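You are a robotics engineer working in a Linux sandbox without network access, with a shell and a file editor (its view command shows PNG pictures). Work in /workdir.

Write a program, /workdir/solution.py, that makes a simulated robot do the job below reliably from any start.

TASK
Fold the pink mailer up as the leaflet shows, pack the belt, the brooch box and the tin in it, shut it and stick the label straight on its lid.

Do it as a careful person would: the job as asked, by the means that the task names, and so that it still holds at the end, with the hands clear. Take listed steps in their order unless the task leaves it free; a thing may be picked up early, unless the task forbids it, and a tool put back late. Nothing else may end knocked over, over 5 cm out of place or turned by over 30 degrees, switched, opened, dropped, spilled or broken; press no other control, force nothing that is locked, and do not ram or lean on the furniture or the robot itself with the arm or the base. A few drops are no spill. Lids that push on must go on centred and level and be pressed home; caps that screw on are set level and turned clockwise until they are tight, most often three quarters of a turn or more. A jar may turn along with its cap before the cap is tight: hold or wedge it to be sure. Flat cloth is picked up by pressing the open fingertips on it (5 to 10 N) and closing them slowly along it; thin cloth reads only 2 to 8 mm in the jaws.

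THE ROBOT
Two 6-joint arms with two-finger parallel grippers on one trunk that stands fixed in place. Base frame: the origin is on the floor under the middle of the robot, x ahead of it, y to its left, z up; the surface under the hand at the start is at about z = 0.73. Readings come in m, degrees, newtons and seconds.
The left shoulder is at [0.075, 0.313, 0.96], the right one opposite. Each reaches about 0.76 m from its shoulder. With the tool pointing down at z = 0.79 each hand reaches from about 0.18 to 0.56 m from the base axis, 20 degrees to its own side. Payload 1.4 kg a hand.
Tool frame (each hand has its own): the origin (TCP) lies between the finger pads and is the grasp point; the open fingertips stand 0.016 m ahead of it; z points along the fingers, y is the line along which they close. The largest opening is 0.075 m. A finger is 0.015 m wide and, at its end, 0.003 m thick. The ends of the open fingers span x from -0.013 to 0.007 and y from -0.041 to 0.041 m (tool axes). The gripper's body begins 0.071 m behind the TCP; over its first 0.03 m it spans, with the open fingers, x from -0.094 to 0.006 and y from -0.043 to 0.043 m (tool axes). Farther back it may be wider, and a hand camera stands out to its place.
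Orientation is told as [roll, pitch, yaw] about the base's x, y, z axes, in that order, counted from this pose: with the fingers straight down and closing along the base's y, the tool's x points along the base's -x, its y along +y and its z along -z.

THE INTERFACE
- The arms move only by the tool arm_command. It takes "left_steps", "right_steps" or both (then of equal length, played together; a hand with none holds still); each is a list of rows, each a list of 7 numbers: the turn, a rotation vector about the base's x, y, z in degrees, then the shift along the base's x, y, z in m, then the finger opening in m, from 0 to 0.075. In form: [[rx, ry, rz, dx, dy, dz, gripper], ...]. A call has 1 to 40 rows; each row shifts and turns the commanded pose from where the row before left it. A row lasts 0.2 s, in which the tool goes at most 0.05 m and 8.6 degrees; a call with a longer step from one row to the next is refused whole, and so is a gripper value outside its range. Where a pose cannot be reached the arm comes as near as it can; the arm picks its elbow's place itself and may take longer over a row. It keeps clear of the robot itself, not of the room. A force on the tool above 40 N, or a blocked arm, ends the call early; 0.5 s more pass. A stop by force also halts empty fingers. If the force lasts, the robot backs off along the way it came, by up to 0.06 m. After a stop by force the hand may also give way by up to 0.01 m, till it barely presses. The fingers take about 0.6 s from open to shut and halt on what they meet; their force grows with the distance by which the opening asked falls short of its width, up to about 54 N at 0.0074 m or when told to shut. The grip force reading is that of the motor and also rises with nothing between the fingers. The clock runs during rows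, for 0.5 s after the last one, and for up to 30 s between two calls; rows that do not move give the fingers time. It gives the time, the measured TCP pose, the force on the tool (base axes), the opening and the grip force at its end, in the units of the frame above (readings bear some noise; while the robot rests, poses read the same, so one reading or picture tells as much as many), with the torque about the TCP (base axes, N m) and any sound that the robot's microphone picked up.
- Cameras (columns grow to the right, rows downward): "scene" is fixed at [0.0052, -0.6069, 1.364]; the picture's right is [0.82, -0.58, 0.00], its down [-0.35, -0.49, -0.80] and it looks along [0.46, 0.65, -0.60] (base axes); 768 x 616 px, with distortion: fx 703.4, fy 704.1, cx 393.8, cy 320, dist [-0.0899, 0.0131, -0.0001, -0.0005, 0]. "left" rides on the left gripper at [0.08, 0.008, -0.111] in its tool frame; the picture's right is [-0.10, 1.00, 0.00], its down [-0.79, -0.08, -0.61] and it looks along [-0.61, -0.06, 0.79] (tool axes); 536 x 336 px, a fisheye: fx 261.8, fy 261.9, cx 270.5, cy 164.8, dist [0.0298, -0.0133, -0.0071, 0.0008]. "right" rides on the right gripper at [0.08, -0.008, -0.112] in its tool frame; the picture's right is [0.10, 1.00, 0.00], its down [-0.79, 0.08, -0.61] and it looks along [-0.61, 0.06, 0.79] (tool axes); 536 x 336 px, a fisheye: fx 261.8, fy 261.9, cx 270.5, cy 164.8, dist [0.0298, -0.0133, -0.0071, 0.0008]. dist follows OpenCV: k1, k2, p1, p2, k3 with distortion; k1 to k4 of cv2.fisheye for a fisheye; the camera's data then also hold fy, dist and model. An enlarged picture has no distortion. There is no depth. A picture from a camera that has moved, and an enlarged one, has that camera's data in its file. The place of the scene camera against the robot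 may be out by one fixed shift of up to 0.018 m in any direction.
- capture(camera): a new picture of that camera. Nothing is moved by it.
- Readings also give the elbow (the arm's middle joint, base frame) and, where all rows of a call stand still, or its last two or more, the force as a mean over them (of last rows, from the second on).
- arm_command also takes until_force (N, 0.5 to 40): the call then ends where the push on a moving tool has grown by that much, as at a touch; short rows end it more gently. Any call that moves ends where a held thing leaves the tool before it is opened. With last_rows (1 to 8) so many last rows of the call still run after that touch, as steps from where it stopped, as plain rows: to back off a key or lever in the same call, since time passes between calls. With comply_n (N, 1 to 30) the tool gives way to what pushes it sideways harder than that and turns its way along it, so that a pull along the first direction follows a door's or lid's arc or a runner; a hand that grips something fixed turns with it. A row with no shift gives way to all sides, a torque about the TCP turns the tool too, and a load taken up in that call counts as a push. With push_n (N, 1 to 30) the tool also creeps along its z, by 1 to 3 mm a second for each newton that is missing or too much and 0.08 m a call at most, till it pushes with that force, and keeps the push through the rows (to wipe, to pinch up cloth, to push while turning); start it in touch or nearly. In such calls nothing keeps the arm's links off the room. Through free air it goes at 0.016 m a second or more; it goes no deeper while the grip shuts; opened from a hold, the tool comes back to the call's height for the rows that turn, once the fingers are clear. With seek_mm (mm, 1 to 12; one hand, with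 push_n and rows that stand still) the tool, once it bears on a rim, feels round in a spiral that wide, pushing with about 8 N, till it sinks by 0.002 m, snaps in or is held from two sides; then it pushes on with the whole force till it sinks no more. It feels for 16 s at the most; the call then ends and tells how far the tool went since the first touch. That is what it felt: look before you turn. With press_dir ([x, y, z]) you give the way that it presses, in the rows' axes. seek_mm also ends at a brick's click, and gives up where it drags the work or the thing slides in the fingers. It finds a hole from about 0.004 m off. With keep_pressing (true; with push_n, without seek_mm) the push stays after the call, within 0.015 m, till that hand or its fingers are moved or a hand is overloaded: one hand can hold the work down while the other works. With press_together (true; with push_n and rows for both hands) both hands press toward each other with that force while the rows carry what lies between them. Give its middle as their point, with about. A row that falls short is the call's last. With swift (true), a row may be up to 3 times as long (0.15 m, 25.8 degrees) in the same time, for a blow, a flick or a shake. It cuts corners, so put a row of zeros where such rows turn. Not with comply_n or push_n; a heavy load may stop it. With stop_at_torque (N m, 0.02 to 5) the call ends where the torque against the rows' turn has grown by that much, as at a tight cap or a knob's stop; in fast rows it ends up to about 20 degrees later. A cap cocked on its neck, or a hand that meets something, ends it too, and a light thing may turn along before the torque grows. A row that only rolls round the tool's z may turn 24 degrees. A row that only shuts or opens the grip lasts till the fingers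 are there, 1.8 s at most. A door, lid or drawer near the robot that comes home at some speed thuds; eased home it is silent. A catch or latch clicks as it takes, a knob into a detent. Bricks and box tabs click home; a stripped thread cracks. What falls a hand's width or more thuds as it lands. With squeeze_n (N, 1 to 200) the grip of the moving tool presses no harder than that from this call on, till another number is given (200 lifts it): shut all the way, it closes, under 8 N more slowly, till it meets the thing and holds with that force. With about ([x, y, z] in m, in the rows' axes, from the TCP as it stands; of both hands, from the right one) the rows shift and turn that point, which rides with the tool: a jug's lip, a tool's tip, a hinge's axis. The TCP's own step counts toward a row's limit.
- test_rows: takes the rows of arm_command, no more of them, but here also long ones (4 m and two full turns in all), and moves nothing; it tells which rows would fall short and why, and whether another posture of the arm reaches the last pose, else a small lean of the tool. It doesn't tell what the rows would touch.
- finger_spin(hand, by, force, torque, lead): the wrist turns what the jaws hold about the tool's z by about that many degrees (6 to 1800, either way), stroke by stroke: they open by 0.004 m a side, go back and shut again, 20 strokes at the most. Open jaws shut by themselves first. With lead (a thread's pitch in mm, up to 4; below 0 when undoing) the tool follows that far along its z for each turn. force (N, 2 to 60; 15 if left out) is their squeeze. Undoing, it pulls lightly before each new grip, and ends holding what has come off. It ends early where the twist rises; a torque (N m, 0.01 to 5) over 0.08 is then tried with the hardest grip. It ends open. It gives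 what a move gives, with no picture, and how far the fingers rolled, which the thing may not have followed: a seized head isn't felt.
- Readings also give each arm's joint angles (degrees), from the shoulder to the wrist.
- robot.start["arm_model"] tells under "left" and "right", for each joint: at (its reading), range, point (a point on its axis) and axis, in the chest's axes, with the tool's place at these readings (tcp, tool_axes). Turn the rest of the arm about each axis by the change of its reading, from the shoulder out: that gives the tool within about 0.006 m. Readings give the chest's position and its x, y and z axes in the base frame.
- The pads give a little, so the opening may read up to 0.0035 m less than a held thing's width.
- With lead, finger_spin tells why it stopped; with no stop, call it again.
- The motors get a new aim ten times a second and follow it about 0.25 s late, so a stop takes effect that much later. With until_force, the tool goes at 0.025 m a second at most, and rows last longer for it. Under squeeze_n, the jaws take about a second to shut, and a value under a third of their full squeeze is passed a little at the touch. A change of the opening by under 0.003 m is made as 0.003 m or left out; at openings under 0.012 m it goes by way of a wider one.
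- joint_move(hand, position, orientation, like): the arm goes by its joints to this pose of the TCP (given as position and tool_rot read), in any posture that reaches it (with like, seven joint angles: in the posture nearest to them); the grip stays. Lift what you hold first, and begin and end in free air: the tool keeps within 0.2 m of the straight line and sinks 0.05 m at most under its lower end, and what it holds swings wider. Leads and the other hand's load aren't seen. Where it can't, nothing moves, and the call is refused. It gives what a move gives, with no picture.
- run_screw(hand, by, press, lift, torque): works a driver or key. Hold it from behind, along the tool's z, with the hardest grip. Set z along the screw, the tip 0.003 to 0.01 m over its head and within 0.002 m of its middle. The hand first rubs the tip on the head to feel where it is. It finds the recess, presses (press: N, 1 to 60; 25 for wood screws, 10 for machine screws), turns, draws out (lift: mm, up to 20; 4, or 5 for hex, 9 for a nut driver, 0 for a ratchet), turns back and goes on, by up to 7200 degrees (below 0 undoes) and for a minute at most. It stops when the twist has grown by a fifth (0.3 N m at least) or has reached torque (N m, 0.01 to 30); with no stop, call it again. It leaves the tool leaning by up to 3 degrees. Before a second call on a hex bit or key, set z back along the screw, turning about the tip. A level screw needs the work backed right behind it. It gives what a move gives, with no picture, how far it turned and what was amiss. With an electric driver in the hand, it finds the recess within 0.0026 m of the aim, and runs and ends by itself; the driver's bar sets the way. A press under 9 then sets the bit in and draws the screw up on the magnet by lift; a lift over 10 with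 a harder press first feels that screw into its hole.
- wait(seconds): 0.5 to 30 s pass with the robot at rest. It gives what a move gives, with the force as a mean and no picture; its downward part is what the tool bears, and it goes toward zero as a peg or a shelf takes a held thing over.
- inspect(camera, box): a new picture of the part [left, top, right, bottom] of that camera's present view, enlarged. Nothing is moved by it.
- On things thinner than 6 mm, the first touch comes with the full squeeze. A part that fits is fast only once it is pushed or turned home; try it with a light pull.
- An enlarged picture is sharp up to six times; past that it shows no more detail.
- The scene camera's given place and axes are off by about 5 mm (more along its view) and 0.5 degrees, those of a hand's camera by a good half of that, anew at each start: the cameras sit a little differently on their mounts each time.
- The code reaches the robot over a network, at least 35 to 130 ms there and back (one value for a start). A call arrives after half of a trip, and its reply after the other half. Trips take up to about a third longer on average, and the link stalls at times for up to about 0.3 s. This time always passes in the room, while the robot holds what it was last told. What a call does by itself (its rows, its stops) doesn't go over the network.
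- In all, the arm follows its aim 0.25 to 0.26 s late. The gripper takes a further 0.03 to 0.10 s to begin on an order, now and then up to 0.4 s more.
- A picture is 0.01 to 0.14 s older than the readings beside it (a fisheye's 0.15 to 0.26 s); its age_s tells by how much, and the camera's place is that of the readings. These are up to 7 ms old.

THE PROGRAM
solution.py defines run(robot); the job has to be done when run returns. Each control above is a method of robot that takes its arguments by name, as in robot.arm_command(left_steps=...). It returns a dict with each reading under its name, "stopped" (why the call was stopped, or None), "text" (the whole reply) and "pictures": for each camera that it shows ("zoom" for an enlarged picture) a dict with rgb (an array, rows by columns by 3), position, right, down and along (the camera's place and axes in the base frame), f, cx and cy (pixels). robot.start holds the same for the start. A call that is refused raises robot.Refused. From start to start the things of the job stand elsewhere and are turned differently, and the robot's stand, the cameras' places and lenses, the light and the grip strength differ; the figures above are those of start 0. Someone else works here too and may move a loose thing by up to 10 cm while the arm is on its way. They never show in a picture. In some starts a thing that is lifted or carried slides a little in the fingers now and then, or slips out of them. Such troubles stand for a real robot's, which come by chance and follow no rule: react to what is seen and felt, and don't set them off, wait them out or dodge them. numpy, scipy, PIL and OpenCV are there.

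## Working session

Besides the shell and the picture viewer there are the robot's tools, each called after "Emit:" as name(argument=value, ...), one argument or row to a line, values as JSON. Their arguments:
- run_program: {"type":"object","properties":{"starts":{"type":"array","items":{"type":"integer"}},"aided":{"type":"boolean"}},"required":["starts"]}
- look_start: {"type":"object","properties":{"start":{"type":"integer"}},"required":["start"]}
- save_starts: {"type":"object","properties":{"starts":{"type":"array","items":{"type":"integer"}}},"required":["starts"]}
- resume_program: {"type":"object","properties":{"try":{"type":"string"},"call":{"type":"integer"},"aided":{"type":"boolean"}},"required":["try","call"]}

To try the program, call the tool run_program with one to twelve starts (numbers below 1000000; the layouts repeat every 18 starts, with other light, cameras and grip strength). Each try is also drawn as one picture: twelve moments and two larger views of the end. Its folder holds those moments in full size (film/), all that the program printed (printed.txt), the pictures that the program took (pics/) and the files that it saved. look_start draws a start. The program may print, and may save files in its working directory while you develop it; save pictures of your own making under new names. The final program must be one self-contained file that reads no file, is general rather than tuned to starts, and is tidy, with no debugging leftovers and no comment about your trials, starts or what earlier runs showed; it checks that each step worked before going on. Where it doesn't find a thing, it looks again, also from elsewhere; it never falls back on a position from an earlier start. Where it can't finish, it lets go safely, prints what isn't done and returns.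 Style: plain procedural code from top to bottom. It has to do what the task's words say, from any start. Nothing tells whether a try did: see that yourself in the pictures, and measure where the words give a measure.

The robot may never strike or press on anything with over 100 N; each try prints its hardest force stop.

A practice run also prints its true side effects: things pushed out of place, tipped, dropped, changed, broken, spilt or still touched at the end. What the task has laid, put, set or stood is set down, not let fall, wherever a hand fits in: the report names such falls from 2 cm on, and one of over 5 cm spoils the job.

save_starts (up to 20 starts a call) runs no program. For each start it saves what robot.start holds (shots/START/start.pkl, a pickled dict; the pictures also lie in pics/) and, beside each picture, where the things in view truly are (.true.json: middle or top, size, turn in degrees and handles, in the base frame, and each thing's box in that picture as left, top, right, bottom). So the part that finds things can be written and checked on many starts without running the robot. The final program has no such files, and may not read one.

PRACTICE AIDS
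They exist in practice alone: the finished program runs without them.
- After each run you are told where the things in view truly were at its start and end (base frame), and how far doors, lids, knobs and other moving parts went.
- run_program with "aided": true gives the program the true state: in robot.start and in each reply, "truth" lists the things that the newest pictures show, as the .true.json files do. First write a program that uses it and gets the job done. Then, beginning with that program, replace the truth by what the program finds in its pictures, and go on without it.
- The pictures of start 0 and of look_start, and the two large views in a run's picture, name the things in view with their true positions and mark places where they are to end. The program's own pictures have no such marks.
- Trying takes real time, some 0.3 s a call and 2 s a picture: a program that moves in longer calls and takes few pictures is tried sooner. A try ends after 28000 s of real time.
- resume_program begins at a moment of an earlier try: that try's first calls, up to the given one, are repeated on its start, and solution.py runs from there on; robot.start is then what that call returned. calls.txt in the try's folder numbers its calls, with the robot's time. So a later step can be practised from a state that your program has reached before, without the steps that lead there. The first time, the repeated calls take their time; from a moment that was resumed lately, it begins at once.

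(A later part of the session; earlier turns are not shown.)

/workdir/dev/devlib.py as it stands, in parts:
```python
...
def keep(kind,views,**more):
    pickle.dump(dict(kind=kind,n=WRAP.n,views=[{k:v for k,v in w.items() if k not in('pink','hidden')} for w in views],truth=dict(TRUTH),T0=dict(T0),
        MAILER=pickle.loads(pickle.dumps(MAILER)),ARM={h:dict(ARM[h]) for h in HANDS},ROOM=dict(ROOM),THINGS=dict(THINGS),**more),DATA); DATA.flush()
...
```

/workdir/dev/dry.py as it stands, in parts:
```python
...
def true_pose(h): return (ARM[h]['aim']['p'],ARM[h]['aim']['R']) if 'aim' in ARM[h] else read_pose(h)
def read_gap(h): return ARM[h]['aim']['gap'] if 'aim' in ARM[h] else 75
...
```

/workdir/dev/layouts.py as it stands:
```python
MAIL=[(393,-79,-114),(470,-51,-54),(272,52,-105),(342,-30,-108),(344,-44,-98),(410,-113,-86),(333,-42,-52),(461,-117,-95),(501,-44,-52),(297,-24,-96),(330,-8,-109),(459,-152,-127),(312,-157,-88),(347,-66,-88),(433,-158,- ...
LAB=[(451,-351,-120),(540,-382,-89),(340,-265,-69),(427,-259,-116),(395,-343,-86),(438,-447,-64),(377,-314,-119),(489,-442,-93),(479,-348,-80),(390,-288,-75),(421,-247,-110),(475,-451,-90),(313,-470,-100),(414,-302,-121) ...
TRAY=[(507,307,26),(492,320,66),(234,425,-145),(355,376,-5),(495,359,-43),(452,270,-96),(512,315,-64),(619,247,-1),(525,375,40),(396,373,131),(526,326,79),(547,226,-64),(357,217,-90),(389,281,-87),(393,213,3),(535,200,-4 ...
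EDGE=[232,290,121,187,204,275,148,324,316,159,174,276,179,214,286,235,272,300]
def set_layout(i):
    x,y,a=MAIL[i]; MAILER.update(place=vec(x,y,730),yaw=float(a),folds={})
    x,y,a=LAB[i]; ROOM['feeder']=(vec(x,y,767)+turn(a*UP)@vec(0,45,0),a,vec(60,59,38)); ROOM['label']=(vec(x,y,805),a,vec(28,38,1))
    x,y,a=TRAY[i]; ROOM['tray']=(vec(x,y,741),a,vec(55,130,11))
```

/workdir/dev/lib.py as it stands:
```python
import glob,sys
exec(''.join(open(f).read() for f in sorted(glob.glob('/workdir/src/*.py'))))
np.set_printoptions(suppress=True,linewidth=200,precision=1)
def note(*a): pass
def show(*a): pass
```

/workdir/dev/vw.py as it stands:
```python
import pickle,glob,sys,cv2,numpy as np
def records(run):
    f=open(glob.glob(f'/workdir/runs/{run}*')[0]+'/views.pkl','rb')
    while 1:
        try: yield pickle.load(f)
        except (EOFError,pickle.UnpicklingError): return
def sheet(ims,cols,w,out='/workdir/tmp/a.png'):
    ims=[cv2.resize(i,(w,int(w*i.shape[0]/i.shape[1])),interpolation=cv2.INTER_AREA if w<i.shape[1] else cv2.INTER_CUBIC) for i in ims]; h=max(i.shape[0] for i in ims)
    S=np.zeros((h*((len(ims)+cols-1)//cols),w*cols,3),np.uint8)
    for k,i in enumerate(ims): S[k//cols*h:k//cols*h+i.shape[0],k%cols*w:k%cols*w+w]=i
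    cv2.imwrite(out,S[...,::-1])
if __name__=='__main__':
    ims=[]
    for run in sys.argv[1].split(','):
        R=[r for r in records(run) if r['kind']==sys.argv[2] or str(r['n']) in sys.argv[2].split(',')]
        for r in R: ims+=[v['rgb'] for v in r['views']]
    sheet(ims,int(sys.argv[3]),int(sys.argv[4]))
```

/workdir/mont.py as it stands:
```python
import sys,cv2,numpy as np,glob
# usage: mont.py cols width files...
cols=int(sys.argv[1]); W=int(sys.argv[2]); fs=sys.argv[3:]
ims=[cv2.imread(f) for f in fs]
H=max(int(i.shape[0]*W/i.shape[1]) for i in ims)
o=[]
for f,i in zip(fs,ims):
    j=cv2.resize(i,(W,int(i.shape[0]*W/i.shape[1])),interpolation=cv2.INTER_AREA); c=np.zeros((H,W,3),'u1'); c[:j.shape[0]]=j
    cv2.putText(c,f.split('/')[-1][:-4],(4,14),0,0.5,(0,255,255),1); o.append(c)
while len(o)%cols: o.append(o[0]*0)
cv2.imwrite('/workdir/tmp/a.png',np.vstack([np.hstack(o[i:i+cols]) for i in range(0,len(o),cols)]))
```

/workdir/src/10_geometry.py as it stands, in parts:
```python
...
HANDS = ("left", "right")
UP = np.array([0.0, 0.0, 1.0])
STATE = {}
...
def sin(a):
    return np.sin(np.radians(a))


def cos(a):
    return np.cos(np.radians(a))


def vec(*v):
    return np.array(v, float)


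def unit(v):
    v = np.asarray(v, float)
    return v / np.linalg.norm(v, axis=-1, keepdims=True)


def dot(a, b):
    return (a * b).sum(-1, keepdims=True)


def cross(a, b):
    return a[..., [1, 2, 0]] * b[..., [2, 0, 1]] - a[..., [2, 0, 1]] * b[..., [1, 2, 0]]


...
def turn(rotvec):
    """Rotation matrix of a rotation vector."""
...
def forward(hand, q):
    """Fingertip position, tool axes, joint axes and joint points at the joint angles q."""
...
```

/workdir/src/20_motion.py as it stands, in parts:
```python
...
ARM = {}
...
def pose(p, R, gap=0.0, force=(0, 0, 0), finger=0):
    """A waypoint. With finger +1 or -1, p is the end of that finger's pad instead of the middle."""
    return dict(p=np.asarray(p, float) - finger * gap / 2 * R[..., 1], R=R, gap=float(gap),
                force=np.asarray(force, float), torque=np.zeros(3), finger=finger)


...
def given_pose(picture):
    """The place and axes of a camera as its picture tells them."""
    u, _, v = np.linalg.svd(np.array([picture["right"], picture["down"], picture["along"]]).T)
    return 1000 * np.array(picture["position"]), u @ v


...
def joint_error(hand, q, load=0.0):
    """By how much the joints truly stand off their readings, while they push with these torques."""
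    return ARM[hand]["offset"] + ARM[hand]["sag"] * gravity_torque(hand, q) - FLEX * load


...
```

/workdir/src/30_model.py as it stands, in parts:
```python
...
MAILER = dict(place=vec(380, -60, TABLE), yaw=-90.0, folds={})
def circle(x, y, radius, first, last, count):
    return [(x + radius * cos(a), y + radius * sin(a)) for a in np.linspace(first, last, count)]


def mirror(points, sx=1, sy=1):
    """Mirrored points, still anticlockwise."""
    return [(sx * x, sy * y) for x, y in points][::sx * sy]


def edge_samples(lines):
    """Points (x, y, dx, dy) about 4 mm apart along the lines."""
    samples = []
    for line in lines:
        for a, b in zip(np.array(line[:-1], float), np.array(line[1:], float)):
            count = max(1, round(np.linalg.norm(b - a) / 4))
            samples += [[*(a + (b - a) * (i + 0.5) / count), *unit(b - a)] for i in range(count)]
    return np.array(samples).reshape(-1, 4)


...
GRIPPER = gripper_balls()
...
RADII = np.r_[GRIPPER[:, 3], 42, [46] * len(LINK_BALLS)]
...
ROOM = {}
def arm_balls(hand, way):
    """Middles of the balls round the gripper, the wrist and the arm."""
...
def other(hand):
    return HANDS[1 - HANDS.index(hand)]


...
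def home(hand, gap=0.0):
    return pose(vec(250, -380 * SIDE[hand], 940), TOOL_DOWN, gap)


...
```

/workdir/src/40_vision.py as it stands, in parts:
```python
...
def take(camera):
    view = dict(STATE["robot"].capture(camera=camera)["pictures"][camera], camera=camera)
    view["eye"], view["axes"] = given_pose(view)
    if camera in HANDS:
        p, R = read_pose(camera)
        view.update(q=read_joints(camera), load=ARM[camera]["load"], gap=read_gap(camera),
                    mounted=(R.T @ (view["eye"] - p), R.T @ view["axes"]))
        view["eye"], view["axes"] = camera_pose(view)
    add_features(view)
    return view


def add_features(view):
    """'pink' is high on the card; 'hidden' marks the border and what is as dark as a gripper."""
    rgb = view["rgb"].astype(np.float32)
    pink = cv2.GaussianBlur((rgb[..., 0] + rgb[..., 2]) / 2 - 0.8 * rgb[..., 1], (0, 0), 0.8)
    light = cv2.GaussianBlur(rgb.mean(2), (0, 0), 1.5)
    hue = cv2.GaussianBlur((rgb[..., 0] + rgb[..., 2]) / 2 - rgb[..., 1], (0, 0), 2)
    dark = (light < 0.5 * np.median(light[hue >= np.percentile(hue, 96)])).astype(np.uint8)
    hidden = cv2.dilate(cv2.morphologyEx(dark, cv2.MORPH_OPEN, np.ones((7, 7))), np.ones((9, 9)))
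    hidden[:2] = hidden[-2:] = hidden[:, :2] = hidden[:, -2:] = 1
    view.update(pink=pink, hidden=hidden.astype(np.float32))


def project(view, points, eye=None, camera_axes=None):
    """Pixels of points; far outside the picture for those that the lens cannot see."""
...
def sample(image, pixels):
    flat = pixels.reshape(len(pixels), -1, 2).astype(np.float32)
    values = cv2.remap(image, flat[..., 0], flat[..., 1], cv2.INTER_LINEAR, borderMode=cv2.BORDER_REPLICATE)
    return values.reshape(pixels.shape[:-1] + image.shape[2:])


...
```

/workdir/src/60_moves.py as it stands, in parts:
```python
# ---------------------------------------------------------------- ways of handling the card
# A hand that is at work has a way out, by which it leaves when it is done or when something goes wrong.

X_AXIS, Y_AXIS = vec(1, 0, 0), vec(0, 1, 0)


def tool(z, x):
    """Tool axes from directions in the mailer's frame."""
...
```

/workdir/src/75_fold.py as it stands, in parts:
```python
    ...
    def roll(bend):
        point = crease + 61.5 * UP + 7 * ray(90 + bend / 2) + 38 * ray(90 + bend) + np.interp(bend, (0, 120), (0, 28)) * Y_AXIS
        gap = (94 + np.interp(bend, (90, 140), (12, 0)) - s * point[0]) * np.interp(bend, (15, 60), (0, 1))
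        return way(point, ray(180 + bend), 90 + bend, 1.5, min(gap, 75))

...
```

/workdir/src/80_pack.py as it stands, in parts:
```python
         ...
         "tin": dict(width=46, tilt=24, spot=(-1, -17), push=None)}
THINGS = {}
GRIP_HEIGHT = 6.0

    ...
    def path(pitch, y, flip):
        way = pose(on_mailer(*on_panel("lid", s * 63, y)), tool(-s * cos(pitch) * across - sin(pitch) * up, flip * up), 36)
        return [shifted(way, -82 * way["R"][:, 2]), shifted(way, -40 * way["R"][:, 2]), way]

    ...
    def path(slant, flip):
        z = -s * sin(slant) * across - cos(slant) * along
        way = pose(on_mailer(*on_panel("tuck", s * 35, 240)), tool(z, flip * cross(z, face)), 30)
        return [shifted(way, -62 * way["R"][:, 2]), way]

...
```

View /workdir/tmp/a.png

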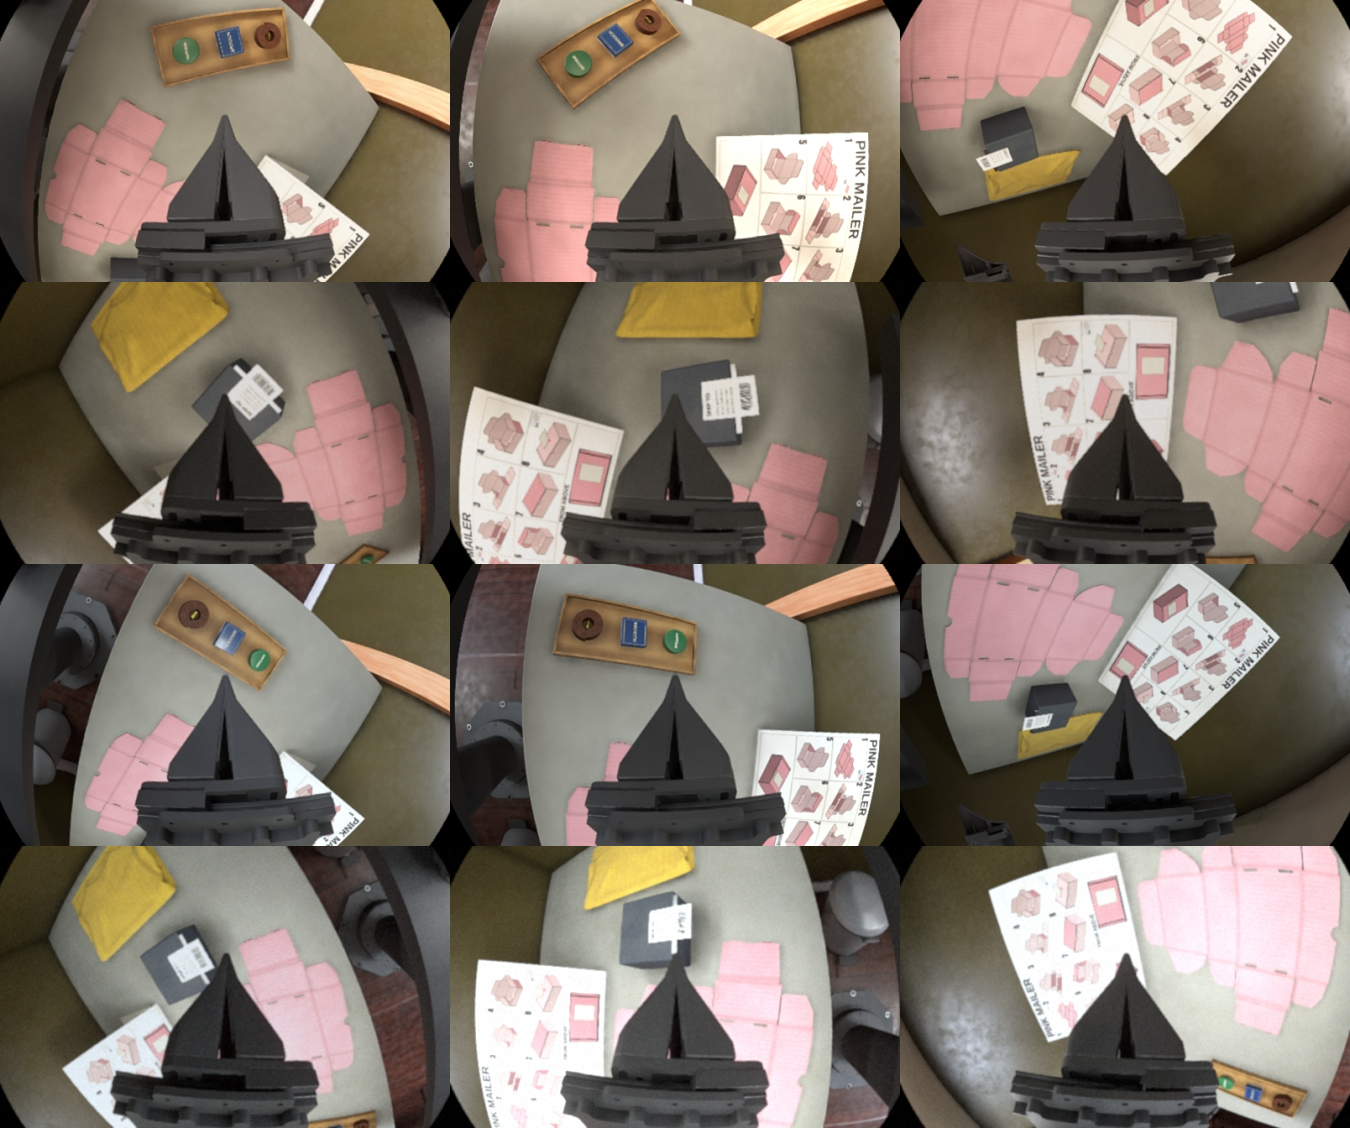

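```bash
cd /workdir; cat > tmp/leaf.py <<'E'
exec(open('/workdir/dev/lib.py').read()); sys.path.insert(0,'/workdir/dev'); from vw import *
s=536/450
def tri(run,obs):
    r=[r for r in records(run) if r['kind']=='survey'][0]; V=r['views']
    def f(P): return np.concatenate([project(V[i],P)-vec(u%450,v%282)*s for i,u,v in obs])
    o=least_squares(f,vec(700,-50,850)); print(o.x,np.abs(o.fun).max()); return o.x
BR=tri('068_start9',[(2,1072,102),(4,623,429),(5,1177,317)])
TR=tri('068_start9',[(2,1168,175),(4,474,388),(5,1018,320),(3,98,531)])
TL=tri('068_start9',[(2,1291,35),(5,1034,505),(1,867,133),(0,369,236)])
BL=tri('068_start9',[(1,717,137),(0,265,156)])
print(np.linalg.norm(BR-BL),np.linalg.norm(TR-TL),np.linalg.norm(TR-BR),TR-BR,TL-BL)
BR=tri('068_start1',[(2,1098,682),(4,606,971),(5,1117,853)])
TR=tri('068_start1',[(2,1173,740),(4,477,960),(5,989,890),(3,63,1069)])
TL=tri('068_start1',[(2,1280,637),(5,1052,1041),(1,880,733)])
print(np.linalg.norm(TR-TL),np.linalg.norm(TR-BR),TR-BR)
E
python3 tmp/leaf.py; python3 mont.py 3 450 shots/{2,6,10,12,3,4}/pics/000_scene.png
```

```text
[ 606.4 -211.6  718.7] 0.5859981159371443
[ 746.8 -211.6  991.9] 2.8448482803891295
[762.3 201.6 997.3] 12.78849485645651
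[611.8 207.7 729.5] 0.7374889171939571
419.45751235453366 413.46439202662367 307.1628189884276 [140.4  -0.  273.2] [150.5  -6.1 267.8]
[ 703.2 -277.3  734.2] 0.9207378225646039
[ 847.3 -288.   994.4] 1.7363326019588783
[876.7 126.5 991.7] 2.965080745585965
415.55016398777354 297.6187326000008 [144.1 -10.7 260.2]
```

View /workdir/tmp/a.png

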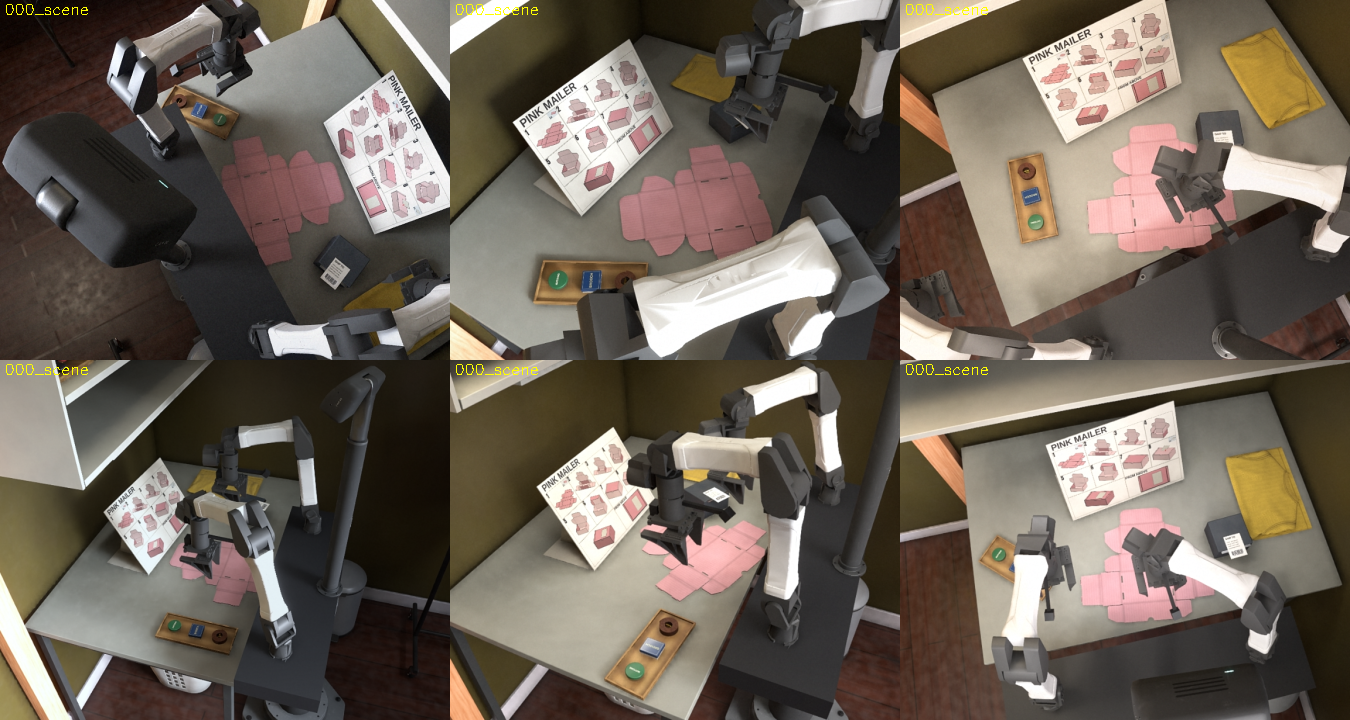

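```bash
cd /workdir; cat > src/47_things.py <<'E'


# ---------------------------------------------------------------- finding the other things
# A thing is found where its colour stands out most along its outline. Colours are logarithms, which the light only shifts.

def oblong(width, length, step):
    return [[*mirror([(width / 2, length / 2)], sx, sy)[0]] for sx, sy in ((1, 1), (-1, 1), (-1, -1), (1, -1), (1, 1))], step


def prism(corners, step, height, colour, yaws=(0,), lean=0.0):
    """Points round the foot of a thing and their outward normals; with a lean, round a sheet that leans back."""
    x, y, dx, dy = edge_samples([corners], step).T
    T = turn(lean * X_AXIS)
    return dict(points=np.c_[x, y, 0 * x] @ T.T, normals=np.c_[dy, -dx, 0 * x] @ T.T, height=height, colour=colour,
                yaws=np.array(yaws, float), step=step)


def oblong(width, length, front=None):
    front = -length / 2 if front is None else front
    return [(-width / 2, front), (width / 2, front), (width / 2, front + length), (-width / 2, front + length), (-width / 2, front)]


def whiteness(r, g, b):
    return 1.5 * np.minimum(g, b)


SHAPES = {"belt": prism(circle(0, 0, 26, 0, 360, 25), 6, 16, lambda r, g, b: 1.3 * (r - g - (r + g + b) / 6)),
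          "tin": prism(circle(0, 0, 23, 0, 360, 25), 6, 16, lambda r, g, b: g - np.maximum(r, b)),
          "brooch box": prism(oblong(50, 44), 6, 16, lambda r, g, b: b - g, range(0, 180, 15)),
          "tray": prism(oblong(110, 260), 14, 12, lambda r, g, b: r - b, range(0, 180, 6)),
          "label": prism(oblong(56, 76), 7, 0, whiteness, range(-140, -39, 10)),
          "leaflet": prism(oblong(420, 297, 0), 20, 0, whiteness, range(-115, -64, 5), 62)}
THINGS = {}


def standing_out(views, images, shape, spots, width):
    """How well a thing shows at each of some spots (x, y, z, yaw), from 0 to 1, within a width of its outline."""
    c, s = cos(spots[:, None, 3:]), sin(spots[:, None, 3:])
    points, normals = (c * v * (1, 1, 0) + s * cross(UP, v) + v * UP for v in (shape["points"], shape["normals"]))
    points = points + spots[:, None, :3]
    total = weight = 0
    for view, image in zip(views, images):
        rim = points + shape["height"] * UP * (dot(view["eye"] - points, normals) < 0)
        inner, outer = project(view, rim - width * normals), project(view, rim + width * normals)
        seen = (1 - sample(view["behind arms"], inner)) * (1 - sample(view["behind arms"], outer))
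        total = total + (np.tanh((sample(image, inner) - sample(image, outer)) / 0.6) * seen).sum(1)
        weight = weight + seen.sum(1)
    return total / np.maximum(weight, 0.7 * len(shape["points"]) * len(views) ** 0.5)


def locate(name, views, middle, reach):
    """The foot, yaw and clearness of a thing, at the best of the places within reach of a middle."""
    shape = SHAPES[name]
    images = [shape["colour"](*np.log(cv2.GaussianBlur(view["rgb"].astype(np.float32), (0, 0), 0.8) + 8).transpose(2, 0, 1))
              for view in views]
    step = shape["step"]
    xs, ys = (m + np.arange(-r, r + 1, step) for m, r in zip(middle, np.broadcast_to(reach, 2)))
    spots = np.stack(np.meshgrid(xs, ys, middle[2:], shape["yaws"]), -1).reshape(-1, 4)
    scores = np.concatenate([standing_out(views, images, shape, part, 0.8 * step)
                             for part in np.array_split(spots, len(spots) // 2000 + 1)])
    spots = spots[np.argsort(-scores)[:12]]
    spin = np.ptp(shape["yaws"][:2]) / step
    moves = np.stack(np.meshgrid(*[(-1, 0, 1)] * 4), -1).reshape(-1, 4) * (1, 1, name in THINGS and len(views) > 1, spin)
    for size in step * 0.72 ** np.arange(2, 11):
        spots = np.unique((spots[:, None] + size * moves).reshape(-1, 4), axis=0)
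        scores = standing_out(views, images, shape, spots, max(1.5 * size, 0.25 * step)) - 0.002 * np.abs(spots[:, 2] - middle[2])
        spots = spots[np.argsort(-scores)[:3]]
    return dict(foot=spots[0, :3], yaw=spots[0, 3], clearness=scores.max())
E
python3 - <<'E'
s=open('/workdir/src/47_things.py').read()
a=s.index('def oblong(width, length, step)'); b=s.index('def prism')
open('/workdir/src/47_things.py','w').write(s[:a]+s[b:])
s=open('/workdir/src/30_model.py').read()
s=s.replace('''def edge_samples(lines):
    """Points (x, y, dx, dy) about 4 mm apart along the lines."""''','''def edge_samples(lines, step=4):
    """Points (x, y, dx, dy) about a step apart along the lines."""''').replace("round(np.linalg.norm(b - a) / 4))","round(np.linalg.norm(b - a) / step))")
open('/workdir/src/30_model.py','w').write(s)
s=open('/workdir/src/60_moves.py').read()
s=s.replace('''X_AXIS, Y_AXIS = vec(1, 0, 0), vec(0, 1, 0)


''','').replace("goes wrong.\n\ndef tool","goes wrong.\n\ndef tool")
open('/workdir/src/60_moves.py','w').write(s)
s=open('/workdir/src/10_geometry.py').read()
s=s.replace("UP = np.array([0.0, 0.0, 1.0])","X_AXIS, Y_AXIS, UP = np.eye(3)")
open('/workdir/src/10_geometry.py','w').write(s)
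s=open('/workdir/src/80_pack.py').read()
s=s.replace("THINGS = {}\n","")
open('/workdir/src/80_pack.py','w').write(s)
s=open('/workdir/src/40_vision.py').read()
s=s.replace('''    add_features(view)
    return view

''','''    view["arms"] = {hand: pose(*true_pose(hand), read_gap(hand)) for hand in HANDS}
    add_features(view)
    return view


def arm_mask(view):
    """Where the arms, the gripper that carries the camera too, or the picture's border may hide something."""
    mask = np.ones(view["rgb"].shape[:2], np.uint8)
    mask[3:-3, 3:-3] = 0
    if view.get("model") == "fisheye":
        rows, columns = np.indices(mask.shape)
        mask[np.hypot(columns - view["cx"], rows - view["cy"]) > 1.03 * view["f"]] = 1
    spokes = np.array([np.eye(3), -np.eye(3)]).reshape(6, 3)
    spokes = unit(np.vstack([spokes, spokes + np.roll(spokes, 1, 0), spokes + np.roll(spokes, 2, 0)]))
    for hand, way in view["arms"].items():
        own = hand == view["camera"]
        pixels = project(view, arm_balls(hand, way)[:, None] + (RADII + (2 if own else 7))[:, None, None] * spokes)
        parts = [np.flatnonzero((GRIPPER[:, 4] == finger) & (GRIPPER[:, 2] > -110)) for finger in (1, -1, 0)]
        for part in parts + ([] if own else [[i - 1, i] for i in range(parts[2][-1] + 1, len(RADII))]):
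            corners = pixels[part].reshape(-1, 2)
            corners = corners[np.abs(corners - (view["cx"], view["cy"])).max(1) < 2 * view["f"]]
            if len(corners):
                cv2.fillConvexPoly(mask, cv2.convexHull(corners.astype(np.int32)), 1)
    return mask.astype(np.float32)

''')
s=s.replace("    view.update(pink=pink, hidden=hidden.astype(np.float32))","    view.update({\"pink\": pink, \"hidden\": hidden.astype(np.float32), \"behind arms\": arm_mask(view)})")
open('/workdir/src/40_vision.py','w').write(s)
E
sed -i "s/if k not in('pink','hidden')/if k not in('pink','hidden','behind arms')/" dev/devlib.py
cat > dev/vlib.py <<'E'
exec(open('/workdir/dev/lib.py').read()); sys.path.insert(0,'/workdir/dev'); from vw import *; import time
def load(r):
    MAILER.clear(); MAILER.update(r['MAILER']); ARM.update(r['ARM']); ROOM.clear(); ROOM.update(r['ROOM']); THINGS.clear(); THINGS.update(r['THINGS'])
    for v in r['views']:
        if 'arms' not in v:
            h=v['camera']; v['arms']={other(h):home(other(h)),h:pose(*forward(h,v['q']+joint_error(h,v['q']))[:2],v['gap'])}
        add_features(v)
    return r['views']
def centre(r,n): return 1000*vec(*r['truth'][n]['centre'])+r['T0']['d']*vec(1,1,0)
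def draw_thing(im,v,n,t,col=(255,0,0)):
    S=SHAPES[n]
    for z in {0,S['height']}:
        for u in project(v,t['foot']+S['points']@turn(t['yaw']*UP).T+z*UP): cv2.circle(im,tuple((u*16).astype(int)),12,col,-1,cv2.LINE_AA,4)
E
cat > tmp/t1.py <<'E'
exec(open('/workdir/dev/vlib.py').read()); ims=[]
for run in ('068_start9','068_start1','068_start16'):
    r=[r for r in records(run) if r['kind']=='survey'][0]; V=load(r); I=[(v['rgb']*(1-.4*v['behind arms'][...,None]*(0,1,0))).astype('u1') for v in V]
    for n,mid,reach,vs in(('tray',(440,300,730),(260,200),V[:2]),('belt',(440,300,736),(300,250),V[:2]),('tin',(440,300,736),(300,250),V[:2]),('brooch box',(440,300,736),(300,250),V[:2]),('label',(430,-360,805),(180,180),V[3:5]),('leaflet',(680,-30,730),(180,240),V[1:3]+V[4:])):
        t0=time.time(); t=locate(n,vs,mid,reach); k={'tray':'order tray'}.get(n,n)
        print(n,t['foot'],round(t['yaw'],1),round(t['clearness'],2),*((t['foot']-centre(r,k),r['truth'][k]['yaw']+round(r['T0']['y'],1)) if k in r['truth'] else ()),round(time.time()-t0,1))
        for im,v in zip(I,V): draw_thing(im,v,n,t)
    ims+=[I[1],I[4]]
sheet(ims,3,500)
E
python3 tmp/t1.py
```

```text
tray [392.3 377.3 730. ] 130.6 0.6 [ 1.   1.7 -6. ] 130.9 0.7
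belt [453.2 431.1 736. ] 0.0 0.47 [ 1.9  2.6 -8. ] 130.9 0.1
tin [331.1 326.6 736. ] 0.0 0.38 [-0.2  4.1 -8. ] 130.9 0.1
brooch box [391.3 378.8 736. ] 135.0 0.4 [ 0.   3.2 -8. ] 134.9 1.2
label [ 386.6 -286.8  805. ] -73.7 0.81 [ 1.3 -1.4  0. ] -75.1 0.4
leaflet [606.8   0.7 730. ] -93.0 0.86 0.3
tray [422.7 320.8 730. ] 85.2 0.58 [-12.2   2.3  -6. ] -94.8 0.7
belt [343.1 327.5 736. ] 0.0 0.46 [-12.8   1.1  -8. ] -94.8 0.1
tin [505.6 315.8 736. ] 0.0 0.3 [-9.4  4.3 -8. ] -94.8 0.1
brooch box [423.7 321.7 736. ] 90.3 0.35 [-11.2   3.2  -8. ] -90.8 1.0
label [ 495.1 -330.6  805. ] -92.1 0.7 [7.2 0.9 0. ] -92.8 0.4
leaflet [725.4 -69.1 730. ] -95.4 0.78 0.3
tray [422.7 320.8 730. ] 85.2 0.58 [-12.2   2.3  -6. ] -94.8 0.6
belt [343.1 327.5 736. ] 0.0 0.46 [-12.8   1.1  -8. ] -94.8 0.1
tin [505.6 315.8 736. ] 0.0 0.3 [-9.4  4.3 -8. ] -94.8 0.1
brooch box [423.7 321.7 736. ] 90.3 0.35 [-11.2   3.2  -8. ] -90.8 1.0
label [ 495.1 -330.6  805. ] -92.1 0.7 [7.2 0.9 0. ] -92.8 0.4
leaflet [725.4 -69.1 730. ] -95.4 0.78 0.3
```

View /workdir/tmp/a.png

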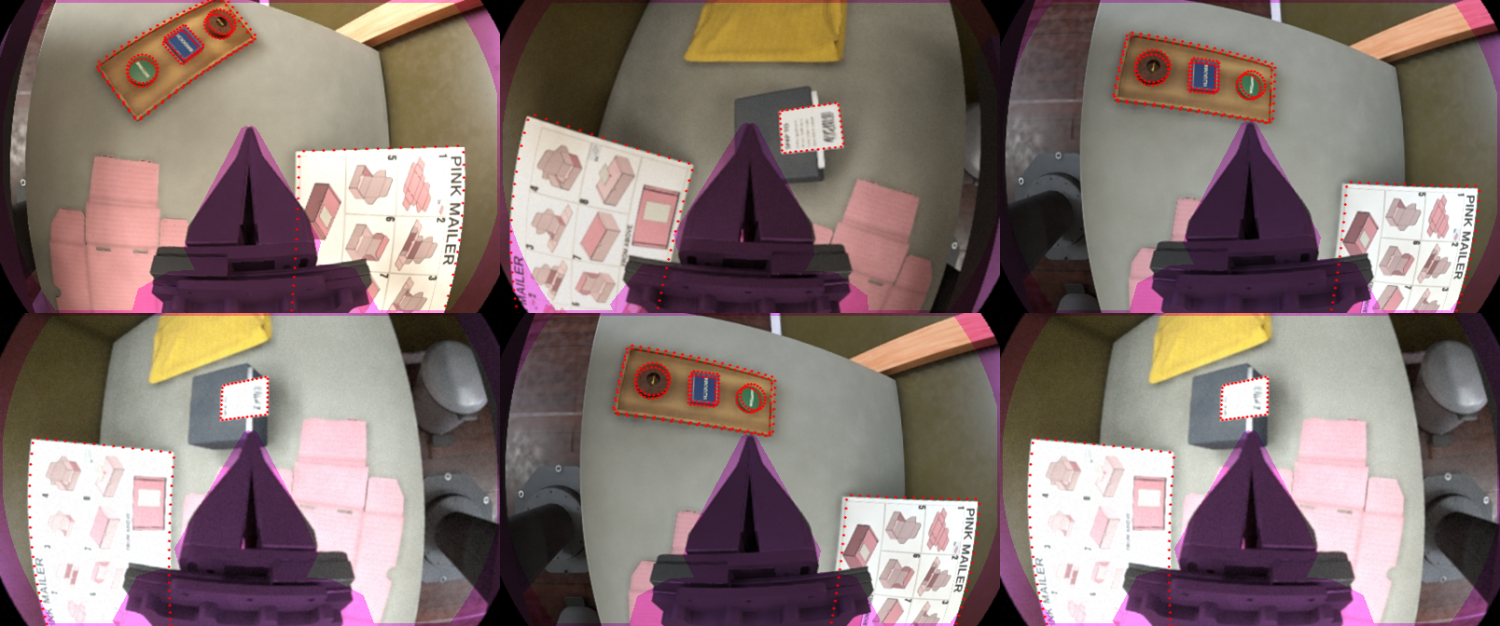

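```bash
cd /workdir; export OMP_NUM_THREADS=1 OPENBLAS_NUM_THREADS=1; python3 - <<'E'
s=open('dev/vw.py').read()
s=s.replace("""glob.glob(f'/workdir/runs/{run}*')[0]""","""sorted(glob.glob(f'/workdir/runs/{run}*'),key=len)[0]""")
open('dev/vw.py','w').write(s)
s=open('dev/vlib.py').read()
s=s.replace("""def centre(r,n): return 1000*vec(*r['truth'][n]['centre'])+r['T0']['d']*vec(1,1,0)""","""def centre(r,n):
    T=r['T0']; o=T.get('o',vec(400,-50,0)); return turn(T['y']*UP)@(1000*vec(*r['truth'][n]['centre'])-o)+o+T['d']*vec(1,1,0)""")
open('dev/vlib.py','w').write(s)
E
cat > tmp/t2.py <<'E'
exec(open('/workdir/dev/vlib.py').read()); exec(open('/workdir/dev/layouts.py').read()); L=[]; ims=[]; SC={}
for i in range(18):
    S=pickle.load(open(f'/workdir/shots/{i}/start.pkl','rb')); v=dict(S['pictures']['scene'],camera='scene',arms={}); v['eye'],v['axes']=given_pose(v); add_features(v); SC[i]=v
    t=locate('leaflet',[v],(EDGE[i]+440,MAIL[i][1],730),(80,160)); L.append((*map(round,t['foot'][:2]),round(t['yaw'])))
    print(i,L[-1],round(t['clearness'],2),'from edge',L[-1][0]-EDGE[i],'dy',L[-1][1]-MAIL[i][1],v['eye'].round())
    im=v['rgb'].copy(); draw_thing(im,v,'leaflet',t); ims.append(im)
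print('LEAF=',L); sheet([ims[i] for i in (12,10,4,3,14,7)],3,500)
E
python3 tmp/t2.py
```

```text
0 (685, -86, -93) 0.77 from edge 453 dy -7 [   5. -607. 1364.]
1 (774, -70, -94) 0.79 from edge 484 dy -19 [ 218.  596. 1669.]
2 (550, -33, -99) 0.92 from edge 429 dy -85 [  43. -138. 1848.]
3 (665, -34, -90) 0.64 from edge 478 dy -4 [   3. 1002. 1654.]
4 (651, -56, -83) 0.66 from edge 447 dy -12 [  17.   83. 2130.]
5 (751, -165, -84) 0.84 from edge 476 dy -52 [-202.  726. 1858.]
6 (623, -49, -99) 0.78 from edge 475 dy -7 [ 143.  562. 1617.]
7 (761, -141, -97) 0.67 from edge 437 dy -24 [ -26. -597. 1414.]
8 (766, -21, -92) 0.73 from edge 450 dy 23 [ 216.  592. 1692.]
9 (620, 9, -92) 0.79 from edge 461 dy 33 [  60.  917. 1778.]
10 (660, -63, -85) 0.85 from edge 486 dy -55 [ 171.  145. 1796.]
11 (745, -149, -86) 0.77 from edge 469 dy 3 [-353.  879. 2110.]
12 (617, -244, -97) 0.56 from edge 438 dy -87 [ -45. 1109. 1953.]
13 (684, -121, -76) 0.81 from edge 470 dy -55 [  63.  172. 1769.]
14 (724, -139, -93) 0.81 from edge 438 dy 19 [ 130.  763. 1811.]
15 (733, -207, -80) 0.55 from edge 498 dy -91 [  32.   -4. 1472.]
16 (742, -92, -97) 0.74 from edge 470 dy 3 [ 302.   45. 1826.]
17 (775, 8, -93) 0.88 from edge 475 dy 55 [ 287.  720. 1596.]
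LEAF= [(685, -86, -93), (774, -70, -94), (550, -33, -99), (665, -34, -90), (651, -56, -83), (751, -165, -84), (623, -49, -99), (761, -141, -97), (766, -21, -92), (620, 9, -92), (660, -63, -85), (745, -149, -86), (617, -244, -97), (684, -121, -76), (724, -139, -93), (733, -207, -80), (742, -92, -97), (775, 8, -93)]
```

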